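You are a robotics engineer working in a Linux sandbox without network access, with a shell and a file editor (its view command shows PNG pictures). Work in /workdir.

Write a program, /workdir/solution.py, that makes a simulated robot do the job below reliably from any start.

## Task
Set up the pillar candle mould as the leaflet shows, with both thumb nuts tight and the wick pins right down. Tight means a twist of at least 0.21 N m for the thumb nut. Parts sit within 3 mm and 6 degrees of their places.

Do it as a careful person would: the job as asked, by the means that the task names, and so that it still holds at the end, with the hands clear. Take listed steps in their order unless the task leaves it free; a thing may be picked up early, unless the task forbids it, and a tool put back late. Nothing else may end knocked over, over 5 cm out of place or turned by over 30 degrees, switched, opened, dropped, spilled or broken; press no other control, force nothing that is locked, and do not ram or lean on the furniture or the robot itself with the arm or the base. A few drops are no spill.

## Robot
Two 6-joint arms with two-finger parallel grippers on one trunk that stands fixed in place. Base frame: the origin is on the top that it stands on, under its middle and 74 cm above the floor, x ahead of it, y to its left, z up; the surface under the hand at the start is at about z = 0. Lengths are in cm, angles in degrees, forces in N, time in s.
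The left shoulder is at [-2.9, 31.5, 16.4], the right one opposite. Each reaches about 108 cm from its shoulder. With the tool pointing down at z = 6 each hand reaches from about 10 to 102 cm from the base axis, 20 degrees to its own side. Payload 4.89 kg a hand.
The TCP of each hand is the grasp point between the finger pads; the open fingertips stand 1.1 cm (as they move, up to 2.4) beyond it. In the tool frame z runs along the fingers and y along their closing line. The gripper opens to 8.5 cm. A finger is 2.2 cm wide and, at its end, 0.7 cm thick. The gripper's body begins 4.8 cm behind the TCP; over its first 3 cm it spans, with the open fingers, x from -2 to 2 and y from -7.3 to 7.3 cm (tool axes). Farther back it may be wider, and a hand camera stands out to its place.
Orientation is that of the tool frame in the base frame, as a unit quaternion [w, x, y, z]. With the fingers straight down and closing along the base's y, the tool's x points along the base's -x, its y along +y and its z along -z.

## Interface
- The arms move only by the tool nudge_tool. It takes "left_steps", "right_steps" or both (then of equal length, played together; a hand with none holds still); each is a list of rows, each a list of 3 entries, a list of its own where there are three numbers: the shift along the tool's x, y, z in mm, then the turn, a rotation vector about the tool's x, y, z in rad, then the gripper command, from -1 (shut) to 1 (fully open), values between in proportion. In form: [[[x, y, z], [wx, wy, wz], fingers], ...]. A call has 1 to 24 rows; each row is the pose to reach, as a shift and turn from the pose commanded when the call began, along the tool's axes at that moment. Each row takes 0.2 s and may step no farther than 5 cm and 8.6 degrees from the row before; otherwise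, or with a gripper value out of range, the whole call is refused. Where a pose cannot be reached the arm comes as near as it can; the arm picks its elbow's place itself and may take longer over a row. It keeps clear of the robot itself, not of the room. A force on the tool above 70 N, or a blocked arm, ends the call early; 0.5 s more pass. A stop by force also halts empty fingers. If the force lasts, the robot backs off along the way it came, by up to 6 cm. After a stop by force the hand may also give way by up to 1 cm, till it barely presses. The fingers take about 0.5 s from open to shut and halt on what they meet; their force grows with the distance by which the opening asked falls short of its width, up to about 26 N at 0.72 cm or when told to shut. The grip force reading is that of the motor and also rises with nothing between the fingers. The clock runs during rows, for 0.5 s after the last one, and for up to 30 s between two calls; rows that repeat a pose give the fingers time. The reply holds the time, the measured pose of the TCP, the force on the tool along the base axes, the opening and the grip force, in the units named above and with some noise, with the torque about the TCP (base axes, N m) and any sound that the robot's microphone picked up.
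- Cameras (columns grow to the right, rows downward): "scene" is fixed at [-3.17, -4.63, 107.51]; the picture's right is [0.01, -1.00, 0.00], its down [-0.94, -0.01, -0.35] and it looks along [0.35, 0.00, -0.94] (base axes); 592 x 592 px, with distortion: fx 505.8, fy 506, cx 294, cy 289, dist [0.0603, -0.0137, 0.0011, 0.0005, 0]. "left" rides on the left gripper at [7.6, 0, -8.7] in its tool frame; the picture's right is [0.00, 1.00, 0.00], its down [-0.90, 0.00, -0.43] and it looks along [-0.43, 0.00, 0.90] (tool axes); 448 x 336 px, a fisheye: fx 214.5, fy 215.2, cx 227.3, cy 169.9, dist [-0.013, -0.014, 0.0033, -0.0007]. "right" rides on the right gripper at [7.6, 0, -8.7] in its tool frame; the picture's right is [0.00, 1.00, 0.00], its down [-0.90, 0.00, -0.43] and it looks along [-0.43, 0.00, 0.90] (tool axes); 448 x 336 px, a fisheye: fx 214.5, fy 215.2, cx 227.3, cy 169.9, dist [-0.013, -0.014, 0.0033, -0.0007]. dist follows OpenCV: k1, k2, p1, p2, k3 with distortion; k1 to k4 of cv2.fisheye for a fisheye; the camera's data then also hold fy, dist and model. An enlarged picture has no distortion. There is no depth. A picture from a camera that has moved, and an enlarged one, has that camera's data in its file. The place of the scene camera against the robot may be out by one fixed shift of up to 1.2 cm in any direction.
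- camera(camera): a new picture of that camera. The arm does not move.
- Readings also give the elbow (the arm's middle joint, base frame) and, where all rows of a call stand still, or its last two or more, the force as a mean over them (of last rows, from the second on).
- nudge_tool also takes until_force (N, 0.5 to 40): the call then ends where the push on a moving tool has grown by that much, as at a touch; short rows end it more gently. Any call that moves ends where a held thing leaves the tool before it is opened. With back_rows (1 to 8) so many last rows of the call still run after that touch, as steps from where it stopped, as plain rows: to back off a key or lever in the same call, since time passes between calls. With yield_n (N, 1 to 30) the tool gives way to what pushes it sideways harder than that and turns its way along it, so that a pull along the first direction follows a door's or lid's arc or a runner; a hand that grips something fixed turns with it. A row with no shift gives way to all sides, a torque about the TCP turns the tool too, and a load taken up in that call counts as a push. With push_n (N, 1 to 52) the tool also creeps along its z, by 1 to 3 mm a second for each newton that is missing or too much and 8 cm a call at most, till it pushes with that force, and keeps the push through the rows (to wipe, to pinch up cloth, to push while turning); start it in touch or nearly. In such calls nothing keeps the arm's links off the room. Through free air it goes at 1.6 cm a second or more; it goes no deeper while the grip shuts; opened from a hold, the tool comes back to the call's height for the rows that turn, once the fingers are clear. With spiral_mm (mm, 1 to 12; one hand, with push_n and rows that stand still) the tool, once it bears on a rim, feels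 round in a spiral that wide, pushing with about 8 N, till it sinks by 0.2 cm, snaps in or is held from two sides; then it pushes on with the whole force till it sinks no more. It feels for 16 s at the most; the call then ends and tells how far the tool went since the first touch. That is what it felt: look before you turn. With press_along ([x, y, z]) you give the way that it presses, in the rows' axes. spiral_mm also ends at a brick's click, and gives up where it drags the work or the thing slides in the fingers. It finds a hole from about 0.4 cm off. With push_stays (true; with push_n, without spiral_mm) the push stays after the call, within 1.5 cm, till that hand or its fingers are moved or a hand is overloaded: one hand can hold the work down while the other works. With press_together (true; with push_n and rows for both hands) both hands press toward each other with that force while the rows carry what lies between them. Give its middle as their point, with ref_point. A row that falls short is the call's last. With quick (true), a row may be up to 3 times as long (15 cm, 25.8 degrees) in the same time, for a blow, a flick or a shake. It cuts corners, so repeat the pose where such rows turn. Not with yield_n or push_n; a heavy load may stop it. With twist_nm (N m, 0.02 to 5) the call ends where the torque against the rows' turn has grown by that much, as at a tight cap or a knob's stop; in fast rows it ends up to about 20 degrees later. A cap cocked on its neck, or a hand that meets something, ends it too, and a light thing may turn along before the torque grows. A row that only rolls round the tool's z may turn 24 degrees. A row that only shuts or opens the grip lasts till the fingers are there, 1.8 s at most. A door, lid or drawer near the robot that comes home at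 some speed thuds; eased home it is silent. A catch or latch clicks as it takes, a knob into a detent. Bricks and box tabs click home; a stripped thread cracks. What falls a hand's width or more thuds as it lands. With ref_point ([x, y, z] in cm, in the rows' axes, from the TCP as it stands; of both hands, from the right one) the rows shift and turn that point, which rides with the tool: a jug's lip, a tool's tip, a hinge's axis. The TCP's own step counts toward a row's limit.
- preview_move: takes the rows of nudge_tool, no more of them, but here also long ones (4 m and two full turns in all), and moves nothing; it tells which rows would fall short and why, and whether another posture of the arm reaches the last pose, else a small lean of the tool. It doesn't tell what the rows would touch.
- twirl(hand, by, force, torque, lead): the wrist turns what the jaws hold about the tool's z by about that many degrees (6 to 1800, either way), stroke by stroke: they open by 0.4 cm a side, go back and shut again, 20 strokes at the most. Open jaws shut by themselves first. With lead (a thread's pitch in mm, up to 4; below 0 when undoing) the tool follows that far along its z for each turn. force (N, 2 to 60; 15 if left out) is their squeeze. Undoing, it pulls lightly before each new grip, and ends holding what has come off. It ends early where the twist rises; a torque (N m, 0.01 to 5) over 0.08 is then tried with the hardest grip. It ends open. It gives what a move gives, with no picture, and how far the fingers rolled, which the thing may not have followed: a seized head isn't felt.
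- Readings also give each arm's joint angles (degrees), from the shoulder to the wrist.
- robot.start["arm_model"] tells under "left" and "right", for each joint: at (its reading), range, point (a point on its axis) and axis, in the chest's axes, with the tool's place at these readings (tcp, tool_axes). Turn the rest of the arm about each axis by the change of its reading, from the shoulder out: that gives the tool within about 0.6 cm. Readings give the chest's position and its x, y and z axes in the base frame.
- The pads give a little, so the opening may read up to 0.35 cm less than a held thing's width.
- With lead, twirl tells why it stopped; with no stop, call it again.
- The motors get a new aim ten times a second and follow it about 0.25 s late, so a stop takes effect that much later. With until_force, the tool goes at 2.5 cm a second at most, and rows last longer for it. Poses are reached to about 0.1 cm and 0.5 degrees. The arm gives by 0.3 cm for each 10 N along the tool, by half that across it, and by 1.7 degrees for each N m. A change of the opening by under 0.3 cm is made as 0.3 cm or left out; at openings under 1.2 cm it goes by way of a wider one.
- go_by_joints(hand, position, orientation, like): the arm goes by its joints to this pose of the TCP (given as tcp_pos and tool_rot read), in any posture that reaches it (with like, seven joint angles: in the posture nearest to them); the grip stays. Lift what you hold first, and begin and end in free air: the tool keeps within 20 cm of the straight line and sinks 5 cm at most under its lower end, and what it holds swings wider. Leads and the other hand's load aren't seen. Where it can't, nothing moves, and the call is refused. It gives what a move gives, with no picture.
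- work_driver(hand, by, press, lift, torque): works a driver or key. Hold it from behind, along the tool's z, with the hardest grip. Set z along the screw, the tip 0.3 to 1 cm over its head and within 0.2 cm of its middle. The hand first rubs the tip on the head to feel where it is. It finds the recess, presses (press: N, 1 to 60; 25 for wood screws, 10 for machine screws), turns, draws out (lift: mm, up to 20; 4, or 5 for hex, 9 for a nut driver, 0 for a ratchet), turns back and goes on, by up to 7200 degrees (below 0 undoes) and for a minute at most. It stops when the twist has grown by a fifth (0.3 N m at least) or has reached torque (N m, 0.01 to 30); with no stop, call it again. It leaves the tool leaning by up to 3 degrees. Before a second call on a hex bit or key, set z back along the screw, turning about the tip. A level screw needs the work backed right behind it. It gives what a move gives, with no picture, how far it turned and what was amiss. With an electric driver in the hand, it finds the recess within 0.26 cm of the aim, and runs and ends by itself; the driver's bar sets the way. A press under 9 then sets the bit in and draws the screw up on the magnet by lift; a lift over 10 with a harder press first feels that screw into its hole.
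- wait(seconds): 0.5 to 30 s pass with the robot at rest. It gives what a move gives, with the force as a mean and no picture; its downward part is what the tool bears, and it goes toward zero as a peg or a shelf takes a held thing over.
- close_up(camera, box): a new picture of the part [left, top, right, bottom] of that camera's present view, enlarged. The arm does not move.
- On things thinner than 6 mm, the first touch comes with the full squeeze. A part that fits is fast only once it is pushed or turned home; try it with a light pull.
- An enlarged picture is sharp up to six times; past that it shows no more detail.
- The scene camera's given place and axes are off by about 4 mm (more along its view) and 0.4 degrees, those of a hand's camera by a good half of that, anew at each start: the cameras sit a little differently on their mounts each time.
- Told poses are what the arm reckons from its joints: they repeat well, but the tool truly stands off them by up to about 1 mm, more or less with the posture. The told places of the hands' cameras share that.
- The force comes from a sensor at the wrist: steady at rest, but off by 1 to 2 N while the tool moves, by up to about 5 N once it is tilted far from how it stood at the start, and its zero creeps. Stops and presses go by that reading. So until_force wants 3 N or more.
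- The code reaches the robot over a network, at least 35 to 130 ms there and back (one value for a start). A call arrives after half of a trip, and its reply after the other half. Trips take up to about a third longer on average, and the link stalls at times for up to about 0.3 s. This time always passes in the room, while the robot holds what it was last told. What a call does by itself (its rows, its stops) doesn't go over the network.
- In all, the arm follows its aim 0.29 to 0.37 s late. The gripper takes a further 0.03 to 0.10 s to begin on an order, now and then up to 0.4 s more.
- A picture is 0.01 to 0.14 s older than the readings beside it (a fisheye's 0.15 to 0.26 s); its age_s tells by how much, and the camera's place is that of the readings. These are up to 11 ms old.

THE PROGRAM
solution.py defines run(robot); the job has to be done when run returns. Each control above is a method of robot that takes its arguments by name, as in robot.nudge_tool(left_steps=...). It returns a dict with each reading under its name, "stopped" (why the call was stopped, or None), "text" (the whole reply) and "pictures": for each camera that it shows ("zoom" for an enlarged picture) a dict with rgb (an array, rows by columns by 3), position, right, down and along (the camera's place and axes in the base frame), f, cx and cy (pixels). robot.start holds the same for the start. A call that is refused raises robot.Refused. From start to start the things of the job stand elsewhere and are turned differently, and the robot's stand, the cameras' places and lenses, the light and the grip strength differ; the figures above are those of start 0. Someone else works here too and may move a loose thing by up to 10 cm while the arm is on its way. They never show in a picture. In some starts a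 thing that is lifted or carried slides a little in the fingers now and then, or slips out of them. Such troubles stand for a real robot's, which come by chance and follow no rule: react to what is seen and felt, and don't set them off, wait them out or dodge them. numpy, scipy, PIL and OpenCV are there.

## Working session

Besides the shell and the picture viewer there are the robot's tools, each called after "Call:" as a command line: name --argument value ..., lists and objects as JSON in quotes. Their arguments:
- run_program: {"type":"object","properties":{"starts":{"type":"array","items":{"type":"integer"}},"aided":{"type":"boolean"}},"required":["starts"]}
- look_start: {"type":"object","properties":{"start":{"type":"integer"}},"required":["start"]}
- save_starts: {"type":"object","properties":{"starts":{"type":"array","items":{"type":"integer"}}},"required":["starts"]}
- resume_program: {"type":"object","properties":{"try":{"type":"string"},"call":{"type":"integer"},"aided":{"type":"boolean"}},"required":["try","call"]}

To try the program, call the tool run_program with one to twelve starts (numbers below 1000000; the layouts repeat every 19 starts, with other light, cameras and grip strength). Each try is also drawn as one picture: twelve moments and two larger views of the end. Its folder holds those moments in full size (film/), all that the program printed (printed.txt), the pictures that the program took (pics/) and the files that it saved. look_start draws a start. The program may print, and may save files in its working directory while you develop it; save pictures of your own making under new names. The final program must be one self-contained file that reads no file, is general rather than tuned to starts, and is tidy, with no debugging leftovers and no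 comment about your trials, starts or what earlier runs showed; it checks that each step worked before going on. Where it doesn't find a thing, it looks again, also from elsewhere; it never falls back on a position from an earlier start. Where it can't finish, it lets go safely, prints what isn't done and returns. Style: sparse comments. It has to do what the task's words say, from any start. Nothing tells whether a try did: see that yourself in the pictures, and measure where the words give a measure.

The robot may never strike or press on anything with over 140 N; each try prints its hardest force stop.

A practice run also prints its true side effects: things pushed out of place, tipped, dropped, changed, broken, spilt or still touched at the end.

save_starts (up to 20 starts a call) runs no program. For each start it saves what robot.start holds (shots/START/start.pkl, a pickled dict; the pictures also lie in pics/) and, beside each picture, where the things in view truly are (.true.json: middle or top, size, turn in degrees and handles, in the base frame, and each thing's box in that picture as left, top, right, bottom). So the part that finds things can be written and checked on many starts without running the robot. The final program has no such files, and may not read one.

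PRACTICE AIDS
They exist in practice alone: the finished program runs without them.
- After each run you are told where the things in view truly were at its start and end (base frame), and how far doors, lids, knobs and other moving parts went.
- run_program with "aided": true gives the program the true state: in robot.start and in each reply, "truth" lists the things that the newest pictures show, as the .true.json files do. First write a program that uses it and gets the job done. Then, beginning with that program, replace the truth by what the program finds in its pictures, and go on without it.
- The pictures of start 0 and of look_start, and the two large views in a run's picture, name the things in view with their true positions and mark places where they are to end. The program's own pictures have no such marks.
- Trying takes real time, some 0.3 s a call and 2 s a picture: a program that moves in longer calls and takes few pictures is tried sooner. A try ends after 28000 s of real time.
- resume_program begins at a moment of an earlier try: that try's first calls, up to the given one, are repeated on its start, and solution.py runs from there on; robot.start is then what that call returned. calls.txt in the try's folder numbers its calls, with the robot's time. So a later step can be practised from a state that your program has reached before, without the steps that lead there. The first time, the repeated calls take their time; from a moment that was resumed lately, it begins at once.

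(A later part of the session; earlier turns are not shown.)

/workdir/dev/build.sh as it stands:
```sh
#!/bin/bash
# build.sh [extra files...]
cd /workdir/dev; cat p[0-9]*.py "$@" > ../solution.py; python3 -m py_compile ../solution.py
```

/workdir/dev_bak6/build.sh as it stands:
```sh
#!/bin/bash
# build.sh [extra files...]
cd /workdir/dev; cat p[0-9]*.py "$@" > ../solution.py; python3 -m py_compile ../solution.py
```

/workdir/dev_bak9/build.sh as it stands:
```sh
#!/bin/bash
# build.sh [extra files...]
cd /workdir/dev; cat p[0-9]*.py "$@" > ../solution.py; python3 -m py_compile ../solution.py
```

```bash
cd /workdir/dev; cat p6_find.py p7_bench.py
```

```text
# ---------------------------------------------------------------- finding

def slopes(tone):
    """For each pixel, the squared slope of the tone and twice its direction."""
    x = y = 0
    for plane in cv2.split(tone):
        gx, gy = [cv2.Sobel(plane, cv2.CV_32F, *d, scale=1 / 8) for d in ((1, 0), (0, 1))]
        x, y = x + gx * gx - gy * gy, y + 2 * gx * gy
    x, y = [cv2.GaussianBlur(part, (0, 0), 1.5) for part in (x, y)]
    return np.hypot(x, y), np.arctan2(y, x)


class Sketch:
    """A wide view boiled down to where edges of each direction, and each hue, are near."""

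    SHRINK, WAYS = 2, 12

    def __init__(self, view):
        self.view = view
        size, way = slopes(view.tone)
        strength = size / (size + (0.8 * EDGE) ** 2)
        height, width = size.shape
        uv = np.mgrid[:height:8, :width:8][::-1].reshape(2, -1).T
        rays = np.c_[(uv - [view.picture["cx"], view.picture["cy"]]) / view.f, np.ones(len(uv))]
        free = view.clear(apply(view.camera, 25 * rays)).reshape(-1, len(range(0, width, 8)))
        free = cv2.erode(free.astype(np.uint8), np.ones((3, 3)))
        self.free = self.small(free.repeat(8, 0).repeat(8, 1)[:height, :width] * view.picture.get("valid", 1))
        layers = []
        for k in range(self.WAYS):
            layer = strength * np.maximum(np.cos(way - 2 * np.pi * k / self.WAYS), 0) ** 2
            layer = cv2.dilate(self.small(layer), cv2.getStructuringElement(cv2.MORPH_ELLIPSE, (5, 5)))
            layers.append(cv2.GaussianBlur(layer, (0, 0), 1.2))
        busy = cv2.blur(sum(layers) / self.WAYS, (15, 15))
        self.layers = np.array([((layer - busy) * self.free).astype(np.float16) for layer in layers])
        self.hsv = cv2.cvtColor(self.small(view.rgb) / 255, cv2.COLOR_RGB2HSV)

    def small(self, image):
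        return cv2.resize(image.astype(np.float32), None, fx=1 / self.SHRINK, fy=1 / self.SHRINK,
                          interpolation=cv2.INTER_AREA)

    def cells(self, points):
        uv = self.view.project(points) / self.SHRINK + 0.25
        return (uv[..., 1].clip(0, self.free.shape[0] - 1).astype(int),
                uv[..., 0].clip(0, self.free.shape[1] - 1).astype(int))

    def tinted(self, colour):
        hue, tolerance, saturation, shiny = colour
        off = np.abs((self.hsv[..., 0] - hue + 180) % 360 - 180)
        mask = (off < tolerance) & (self.hsv[..., 1] > saturation) & (self.hsv[..., 2] > 0.15)
        if shiny:
            mask |= (self.hsv[..., 2] > 0.95) & (self.hsv[..., 1] < saturation)
        mask = cv2.morphologyEx(mask.astype(np.float32), cv2.MORPH_OPEN, np.ones((2, 2)))
        return cv2.dilate(mask, np.ones((7, 7))) * self.free

    def support(self, shape, T, offsets, count=48):
        """For the shape at T shifted by each small offset: the edges found, and the share in sight."""
        rows = shape.seen(apply(inv(T), self.view.camera[:3, 3]), shape.sparse)
        if not len(rows):
            return np.zeros((2, len(offsets)))
        total = np.cumsum(rows[:, 13])
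        rows = rows[np.searchsorted(total, (np.arange(count) + 0.5) / count * total[-1])]
        points = apply(T, rows[:, :3])
        du, dv = (self.view.project(points + 0.01 * rows[:, 3:6] @ T[:3, :3].T) - self.view.project(points)).T
        ways = np.round(np.arctan2(du, -dv) / np.pi * self.WAYS).astype(int) % self.WAYS
        v, u = self.cells(points + offsets[:, None])
        return np.array([self.layers[ways, v, u].mean(1, dtype=float), self.free[v, u].mean(1)])


def stances(thing, tilt):
    """Poses on the table, with the middle over the origin, that cover the ways to rest with this tilt."""
    length, _, height = thing.bounds.half
    long, lying = thing.fold == 2, abs(tilt - 90) < 10
    if tilt % 180 == 0:
        span, arm, rolls = 360 / thing.fold, max(length, 2.5), [0]
    elif lying:
        span, arm, rolls = 180 if thing.flips else 360, max(length, height, 2.5), [0]
    else:
        span, arm = 360, length if long else max(height * np.sin(np.radians(tilt)), 1.1)
        rolls = [90] if long else np.arange(0, 360 / thing.fold, 30)
    for yaw, roll in product(np.arange(0, span, 50 / arm), rolls):
        yield thing.resting(turn(Z, yaw) @ turn(X, tilt) @ turn(Z, roll) @ pose(-thing.bounds.centre), 0)


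def candidates(thing, sketches, grid, tilt, count):
    """The likeliest poses of a thing that rests on one of these points."""
    masks = [s.tinted(thing.colour) for s in sketches] if thing.colour else None
    found = []
    for T in stances(thing, tilt):
        spots = grid
        if masks:
            cells = [s.cells(grid + apply(T, thing.solids[-1][0].centre)) for s in sketches]
            hits = sum(m[c] for m, c in zip(masks, cells))
            spots = grid[hits > 0.55 * sum(s.free[c] for s, c in zip(sketches, cells))]
        blocks = np.floor(spots / [14, 14, 4]) @ [1, 100, 10000]
        for block in np.unique(blocks):
            near = spots[blocks == block]
            centre = near.mean(0)
            edges, sight = sum(s.support(thing.distant, pose(centre) @ T, near - centre) for s in sketches)
            merit = edges / (sight + 0.5)
            for _ in range(4):
                k = np.argmax(merit)
                found.append((merit[k], pose(near[k]) @ T))
                merit[norm((near - near[k]) * [1, 1, 2], axis=1) < 2.5] = -1
    chosen = []
    for merit, T in sorted(found, key=lambda f: -f[0]):
        if merit > 0.12 and len(chosen) < count and not any(thing.alike(T, P, 1.2, 14) for P in chosen):
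            chosen.append(T)
    return chosen


def sight(thing, T, view, blinds):
    """The share of a thing at pose T that is in plain view."""
    return view.clear(apply(T, thing.shape.sparse[::5, :3]), blinds).mean()


def refine(thing, T, views, blinds):
    """Fit a rough pose to the wide views that show it best; gives the score and the pose."""
    def worth(view):
        return sight(thing, T, view, blinds) / norm(view.camera[:3, 3] - T[:3, 3])

    views, shape = sorted(views, key=worth)[-3:], thing.distant
    spread = (0.5, 0.5, 0.5, 7, 7, 8) if thing.width else (0.5, 0.5, 0.1, 0.1, 0.1, 3)
    T, quality = fit(shape, T, views, spread, (0.8, 0.4, 0.15), blinds)
    if quality > 0.3:
        T, quality = fit(shape, T, views, spread, (0.4, 0.15), blinds)
    flat = thing.level(T)
    if flat is not None and quality > 0.3:
        T, quality = fit(shape, flat, views, (0.3, 0.3, 0.1, 0, 0, 4), (0.25, 0.15), blinds)
    seen = sum(sight(thing, T, view, blinds) for view in views)
    return score(shape, T, views, blinds, slack=1.5) * min(1, 0.4 + 0.4 * seen), T


def footings(thing, area, others, fallen):
    """Points in the area (x0, x1, y0, y1) that a thing may rest on."""
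    plan = np.mgrid[area[0]:area[1]:0.6, area[2]:area[3]:0.6, :1].reshape(3, -1).T
    grid = [plan + floor * Z for floor in thing.floors]
    for T, hull in [(t.pose, hull) for t in others for hull in t.shape.hulls if fallen]:
        top = apply(T, hull.points)[:, 2].max()
        if BOARD + 0.5 < top < STUD + 0.5:
            over = hull.distance(apply(inv(T), plan + apply(T, hull.centre)[2] * Z)) < 1.0
            grid.append(plan[over] + top * Z)
    grid = np.vstack(grid)
    for T, hull in [(t.pose, hull) for t in others for hull in t.shape.hulls if not t.flat]:
        grid = grid[hull.distance(apply(inv(T), grid + 1.2 * Z)) > 0.4]
    return grid


def spot(thing, sketches, area, others, doubt, count, fallen):
    """Likely (score, pose) for so many things of this sort; one that has fallen may lean any way."""
    grid = footings(thing, area, others, fallen)
    views = [s.view for s in sketches]
    blinds = [(t.pose, h) for t in others for h in t.shape.hulls if not t.flat]
    odd = [t for t in (8, 16, 24, 36, 50, 68, 110, 155) if t < 90 or not thing.flips] if fallen else []
    found = []
    for tilt in dict.fromkeys((0, *thing.tilts, *odd)):
        for T in candidates(thing, sketches, grid, tilt, count + (2 if thing.colour else 6)):
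            quality, T = refine(thing, T, views, blinds)
            found.append((quality - 0.02 * bool(tilt) - doubt(thing, T), T))
        if count == 1 and any(quality > 0.62 for quality, _ in found):
            break
    return found


# ---------------------------------------------------------------- the bench

TABLE = (6, 58, -66, 66)
AREAS = {"mould base": (16, 48, -22, 26), "leaflet": (48, 70, -18, 18), "basket": (48, 72, 26, 58),
         "tube board": (22, 46, 10, 50), "clamp board": (22, 46, -48, -6),
         "left": (8, 56, 0, 64), "right": (8, 56, -64, 10)}
# All but the last on the left keep that arm's shoulder from sweeping over the table.
LOOKOUTS = {"left": [(38, 2, 0), (36, 13, 90), (30, 14, 135), (48, 11, 60), (38, 32, 0), (32, 40, 140)],
            "right": [(38, -28, 0), (32, -16, -90), (30, -30, -140), (36, -2, 0), (40, -42, -60)]}
PARKS = {"left": [(50, 34, 36), (42, 34, 36), (42, 26, 40)], "right": [(32, -42, 34), (34, -36, 34), (36, -29, 36)]}
SURE = 0.42     # the score from which a thing counts as found
THERE = 0.29    # the score from which it counts as still there
SAG = 3.5       # room to leave under what is carried


def around(point):
    """The area in which to look first for what was at this point."""
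    x, y = point[:2]
    return max(x - 15, 6), min(x + 15, 64), y - 15, y + 15


class Bench:
    """What stands where, and the ways to move and look among it."""

    def __init__(self, robot):
        self.robot = robot
        self.arms = self.left, self.right = Arm(robot, "left"), Arm(robot, "right")
        self.arm = self.left        # the one at work
        self.troubles = 0           # mishaps in this step
        balls = beads([link for arm in self.arms for link in arm.linkage.chain(arm.q)[1]])
        self.span = [min(balls[:, 1] - balls[:, 3]) - 1.5, max(56, *(balls[:, 1] + balls[:, 3] + 1.5))]
        self.base, self.bar = make_base(), make_bar()
        self.seals = [make_seal(*m[:3]) for m in MOULDS]
        self.tubes = [make_tube(*m[:3]) for m in MOULDS]
        self.nuts = [make_nut() for _ in STUDS]
        self.pins = [make_pin() for _ in MOULDS]
        self.parts = [*self.seals, *self.tubes, self.bar, *self.nuts, *self.pins]
        self.boards = [make_tube_board(), make_clamp_board()]
        self.props = [make_leaflet(), make_basket(), *self.boards]

    @property
    def idle(self):
        return self.right if self.arm is self.left else self.left

    def known(self, *but):
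        return [t for t in (self.base, *self.parts, *self.props)
                if t.pose is not None and t not in (*but, self.arm.load)
                and (t.seat is None or self.base.pose is not None)]

    def loose(self, *but):
        return [t for t in self.known(*but) if t.width and t.seat is None]

    def blinds(self, *but):
        held = [self.arm.load] if self.arm.load not in (None, *but) else []
        return [(t.pose, h) for t in self.known(*but) + held for h, _ in t.solids]

    def solids(self, *but):
        """What not to touch. The room is as wide as the arms stood at first, or as the boards tell."""
        things = [(t.pose, h, margin if t.seat is None else 0.05)
                  for t in self.known(*but) for h, margin in t.solids]
        middles = [t.pose[1, 3] + y for t, y in zip(self.boards, (-29, 29)) if t.pose is not None]
        ends = self.span + ([max(middles) - 65, min(middles) + 67] if middles else [])
        return fixtures(round(min(ends)), round(max(ends))) + things + self.idle.solids()

    def gaps(self, points, *but):
        """How far each point is from the nearest known thing."""
        return np.min([h.distance(apply(inv(t.pose), points)) for t in self.known(*but) for h, _ in t.solids]
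                      + [np.full(len(points), np.inf)], axis=0)

    def put_at(self, thing, T):
        """Note a thing's pose; what is seated goes with the base."""
        thing.pose = T
        if thing is self.base:
            for t in self.parts:
                if t.seat is not None:
                    t.pose = T @ t.seat

    def route(self, A, B, load=None, slack=0.0):
        """A free way between two tool poses with a load (thing, grip), as low as may be."""
        arm, solids = self.arm, self.solids(load and load[0])

        def room(path, extra=0.0):
            return arm.clearance(path, solids, load and load[0].width, load, extra)

        def rise(T, level, detour):
            outward, inward = unit([(T[:3, 3] - arm.linkage.shoulder) * [1, 1, 0], [36 - T[0, 3], -T[1, 3], 0]])
            need = min(-slack, room([T]) - 0.1)
            for step in [0 * Z] + [k * way for k in (6, 12, 20) for way in (-T[:3, 2], outward, inward)]:
                P = pose(step) @ T
                top = shift(z=max(0, level - P[2, 3])) @ P
                leg = [T] + between(T, P) + between(P, top) + between(top, pose(detour * inward) @ top)
                if room(leg[-1:]) >= 0 and room(leg) >= need:
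                    return leg

        if room([B]) < -0.5 or arm.linkage.joints(A) is None:
            return None
        for lift, detour in [(k, 0) for k in (0, 2, 4, 7, 10, 14, 19, 25)] + [(10, 14), (19, 14)]:
            up, down = [rise(T, min(A[2, 3], B[2, 3]) + lift, detour) for T in (A, B)]
            if up and down:
                extra, sag = (0.8, SAG if load else 0) if lift < 19 else (0.2, 0)
                for across in arm.swings(up[-1], down[-1]):
                    if room(across, extra) >= 0 and (not sag or room([shift(z=-sag) @ T for T in across]) >= -1):
                        return up + across + down[::-1]
        return None

    def travel(self, *choices):
        """Go to the first of these poses that there is a way to; tells whether there was."""
        arm = self.arm
        load = arm.load and (arm.load, arm.grip)
        for slack, via, B in product((0, 0.45), (False, True), choices):
            legs = [self.route(arm.aloft if via else arm.tool, B, load, slack)]
            if via and legs[0]:
                legs.insert(0, self.route(arm.tool, arm.aloft, load, slack))
            if all(legs) and (slack or arm.manages(sum(legs, []))):
                arm.parked = False
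                arm.trail += sum(legs, [])
                for leg in legs:
                    arm.follow(leg, 2.5 if load else 4.0)
                return True
        return False

    def reach(self, *choices):
        if not self.travel(*choices):
            raise Mishap(f"no free way for the {self.arm.side} arm")

    def park(self):
        """Get the arm out of the way, if need be back along the way that it came."""
        arm = self.arm
        while not arm.parked:
            if self.travel(*[upright(at) for at in PARKS[arm.side]]):
                arm.opening, arm.parked, arm.trail = OPEN, True, []
                return arm.fingers(OPEN)
            back, arm.trail = arm.trail[:-40:-1], arm.trail[:-39]
            back = back and between(arm.tool, back[0]) + back
            if not back or arm.clearance(back, self.solids()) < -0.9:
                raise Mishap(f"no free way for the {arm.side} arm")
            arm.follow(back, 2.0)

    def use(self, arm):
        """Make room for this arm to work."""
        self.arm = self.right if arm is self.left else self.left
        self.park()
        self.arm = arm
        if not arm.calibrated and self.base.pose is not None:
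            self.calibrate()

    def calibrate(self):
        """Find how the hand camera sits, from views of the base with the wrist rolled."""
        arm, base, views = self.arm, self.base, []
        at = np.r_[base.pose[:2, 3].clip((24, -12), (38, 10)), 24]
        for yaw in (0, 100, -100):
            self.reach(upright(at, yaw * arm.linkage.sign))
            arm.rest()
            views.append(arm.look(base, base.pose))
        T, mount, quality = fit_mount(base.shape, base.resting(base.pose, 0), views, self.blinds(base))
        if quality < 0.35:
            base.lose(refuted=True)
            raise Mishap("the base isn't where it was")
        self.put_at(base, max((T, T @ turn(Z, 180)), key=lambda P: score(base.distant, P, views)))
        arm.mount, arm.calibrated = mount, True

    def watch(self, thing, spread, reaches=(0.6, 0.25, 0.1), axes=np.eye(3)):
        """Look at a thing where it is expected; gives its pose and the score of the fit."""
        view = self.arm.look(thing, thing.pose, reaches[0] + 0.2)
        return fit(thing.shape, thing.pose, [view], spread, reaches, self.blinds(thing), axes)

    def update(self, thing, doubt=0.4):
        """Take a closer look at a thing that rests somewhere."""
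        flat = thing.level(thing.pose)
        spin = 12 * doubt if thing.bounds.half.max() < 8 else 3 * doubt
        if flat is not None:
            self.put_at(thing, flat)
            spin *= thing.fold != ROUND or abs(flat[2, 2]) < 0.5
            T, quality = self.watch(thing, (doubt, doubt, 0.12, 0.1, 0.1, spin))
        else:
            spread = (doubt, doubt, doubt, spin, spin, spin * (thing.fold < 12))
            T, quality = self.watch(thing, spread, axes=thing.pose[:3, :3])
        if quality < THERE:
            if thing.seat is not None:      # it may have gone along with the base
                self.update(self.base)
            thing.lose(refuted=True)
            raise Mishap(f"the {thing.name} isn't where it was")
        self.put_at(thing, T)

    def moved(self, point, views, *but):
        """The loose things round this point that the views don't show where they were."""
        gone = []
        for t in [t for t in self.loose(*but) if norm(t.middle - point) < 20]:
            blinds = self.blinds(t)
            plain = [view for view in views if sight(t, t.pose, view, blinds) > 0.7]
            if plain and fit(t.shape, t.pose, plain, (0.3, 0.3, 0.2, 2, 2, 3), (0.5, 0.2), blinds)[1] < 0.27:
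                gone.append(t)
        return gone

    def review(self, thing):
        """See that the things round this one haven't been moved."""
        gone = self.moved(thing.middle, [self.arm.panorama()], thing)
        for t in gone:
            t.lose(refuted=True)
        if gone:
            raise Mishap(f"the {gone[0].name} isn't where it was")

    def glance(self, lookouts, height=33):
        """Wide views from those of these (x, y, yaw) that the arm can get to."""
        if not self.arm.load:
            self.arm.opening = OPEN
        return [Sketch(self.arm.panorama()) for x, y, yaw in lookouts
                if self.travel(upright((x, y, height), yaw))]

    def afloat(self, thing, T):
        """How far a thing at pose T is from resting on anything; below zero it is sunk in."""
        if thing in self.pins and T[2, 2] > 0.9:    # it stands in a hole
            return 0.0
        points = apply(T, thing.shape.sparse[:, :3])
        gap = self.gaps(points, thing).min() if thing.width else np.inf
        if gap < 0 and thing.colour:                # it may lie in a tube's mouth
            gap = min(0, self.gaps(points, thing, *self.tubes).min())
        return min(points[:, 2].min(), gap)

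    def rested(self, thing, T):
        """T lowered or raised onto what is under it, if that is near."""
        P = shift(z=-np.clip(self.afloat(thing, T), -0.9, 0.9)) @ T
        return P if abs(self.afloat(thing, P)) < 0.1 else T

    def doubt(self, thing, T):
        """What speaks against a pose: it rests on nothing, or was found wrong before."""
        misfit = max(0, abs(self.afloat(thing, T)) - 0.2) if thing.width else 0
        return 0.8 * misfit / max(1, self.troubles - 2) + 0.1 * sum(thing.alike(T, P, 1.0, 15) for P in thing.refuted)

    def identify(self, things, sketches, area=None, fallen=False):
        """Give these things the poses that the views bear out best, each to one thing only.
        Gives those of them that want a closer look."""
        finds, unsure = [], []
        for name in dict.fromkeys(t.name for t in things if t.pose is None and sketches):
            same = [t for t in things if t.name == name and t.pose is None]
            where = area or AREAS.get(name, AREAS[self.arm.side])
            spots = spot(same[0], sketches, where, self.known(), self.doubt, len(same),
                         fallen and bool(same[0].width))
            finds += [(quality, T, t) for quality, T in spots for t in same]
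        for quality, T, thing in sorted(finds, key=lambda f: -f[0]):
            middle = apply(T, thing.bounds.centre)
            taken = thing.width and any(h.distance(apply(inv(t.pose), middle)) < 0.3
                                        for t in self.known() if t.width for h in t.shape.hulls)
            lenient = thing.colour or thing is self.base and not self.arm.calibrated
            if thing.pose is None and quality > (0.28 if lenient else SURE) and not taken:
                self.put_at(thing, self.rested(thing, T))
                if quality < 0.6 and not thing.colour:
                    unsure.append(thing)
        return unsure

    def above(self, point):
        """The place nearest to this point that the hand can look down from."""
        shoulder = self.arm.linkage.shoulder[:2]
        out = point[:2] - shoulder
        return np.clip(shoulder + unit(out) * max(norm(out), 29), (12, -46), (46, 52))

    def confirm(self, things):
        """Look from nearer by whether these things are there."""
        for thing in things:
            at, sign = (*self.above(thing.middle), 24), self.arm.linkage.sign
            if self.travel(*[upright(at, yaw * sign) for yaw in (0, 60, 120, -60)]):
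                self.arm.rest()
                view, blinds = self.arm.look(thing, thing.pose, 1.5), self.blinds(thing)
                T, quality = fit(thing.shape, thing.pose, [view], (0.4, 0.4, 0.2, 2, 2, 5), blinds=blinds)
                if quality < 0.35 and sight(thing, T, view, blinds) > 0.7:
                    thing.lose(refuted=True)

    def survey(self):
        """Look over this arm's side of the table."""
        arm, lookouts = self.arm, LOOKOUTS[self.arm.side]
        props, parts = (self.props[:3], self.parts[:6]) if arm is self.left else (self.props[3:], self.parts[6:])
        sketches = self.glance(lookouts[:3])
        self.identify([self.base, props[-1]], sketches)
        self.right.parked = False   # the board tells how much room that arm has
        self.use(arm)
        for sketch in sketches:
            sketch.view.mount = arm.mount
        props[-1].pose = None       # to be found again with the camera calibrated
        self.identify(props, sketches)
        if arm is self.left:
            sketches += self.glance(lookouts[3:-1])
            self.identify(props, sketches)
        self.confirm(self.identify(parts, sketches))
        if any(t.pose is None for t in (self.base, *parts)):
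            self.identify([self.base, *parts], sketches + self.glance(lookouts[len(sketches):]))

    def audit(self, point, sketches):
        """Bring the boards round this point up to date, and forget the parts that have been moved."""
        views = [s.view for s in sketches]
        for board in [t for t in self.known() if t in self.boards and norm(t.middle - point) < 25]:
            was = board.pose
            if score(board.shape, was, views, self.blinds(board), slack=1.5) < 0.3:
                board.lose()
                self.identify([board], sketches, around(board.last))
                if board.pose is None:
                    board.pose = was
                for t in self.loose() if not board.alike(board.pose, was, 1.5, 6) else ():
                    if board.bounds.distance(apply(inv(was), t.middle * [1, 1, 0] + 0.5 * Z)) < 0:
                        t.lose()
        for t in self.moved(point, views):
            t.lose()

    def search(self, thing):
        """Look for a thing round where it was, and then all over the table."""
        arm, sketches, last = self.arm, [], thing.last
        rounds = [(LOOKOUTS[arm.side][:3], 33, TABLE), (LOOKOUTS[arm.side][3:], 33, TABLE)]
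        if last is not None:
            near = [(*self.above(last), yaw * arm.linkage.sign) for yaw in (0, 120, -110)]
            rounds.insert(0, (near, 26, around(last)))
        for lookouts, height, area in rounds:
            if thing.pose is None:
                sketches += self.glance(lookouts, height)
                if last is not None:
                    self.audit(last, sketches)
                missing = [t for t in self.parts if t is not thing and t.last is not None]
                self.identify([thing, *missing], sketches, area, fallen=area is not TABLE)
```

```bash
cd /workdir; dev/build.sh; wc -l solution.py; awk 'length>120' solution.py | wc -l; grep -nE "open\(|pickle|truth|import |print\(|\.save|TODO|debug|dev only" solution.py; python3 -m pyflakes solution.py 2>&1 | head; md5sum solution.py; cp solution.py dev/final_clean.py.txt
```

```text
1929 solution.py
0
6:from functools import cached_property, lru_cache
7:from itertools import islice, product, takewhile
9:import cv2
10:import numpy as np
11:from scipy.spatial import ConvexHull
12:from scipy.spatial.transform import Rotation
1886:                print(f"{what}: {mishap}")
1927:        print("Not done: " + ", ".join(dict.fromkeys(step[0] for step in steps)) + ".")
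1929:        print("The mould is set up.")
python3.13: No module named pyflakes
f7429bbdcf90e686644075bd5c9c1fd3  solution.py
```

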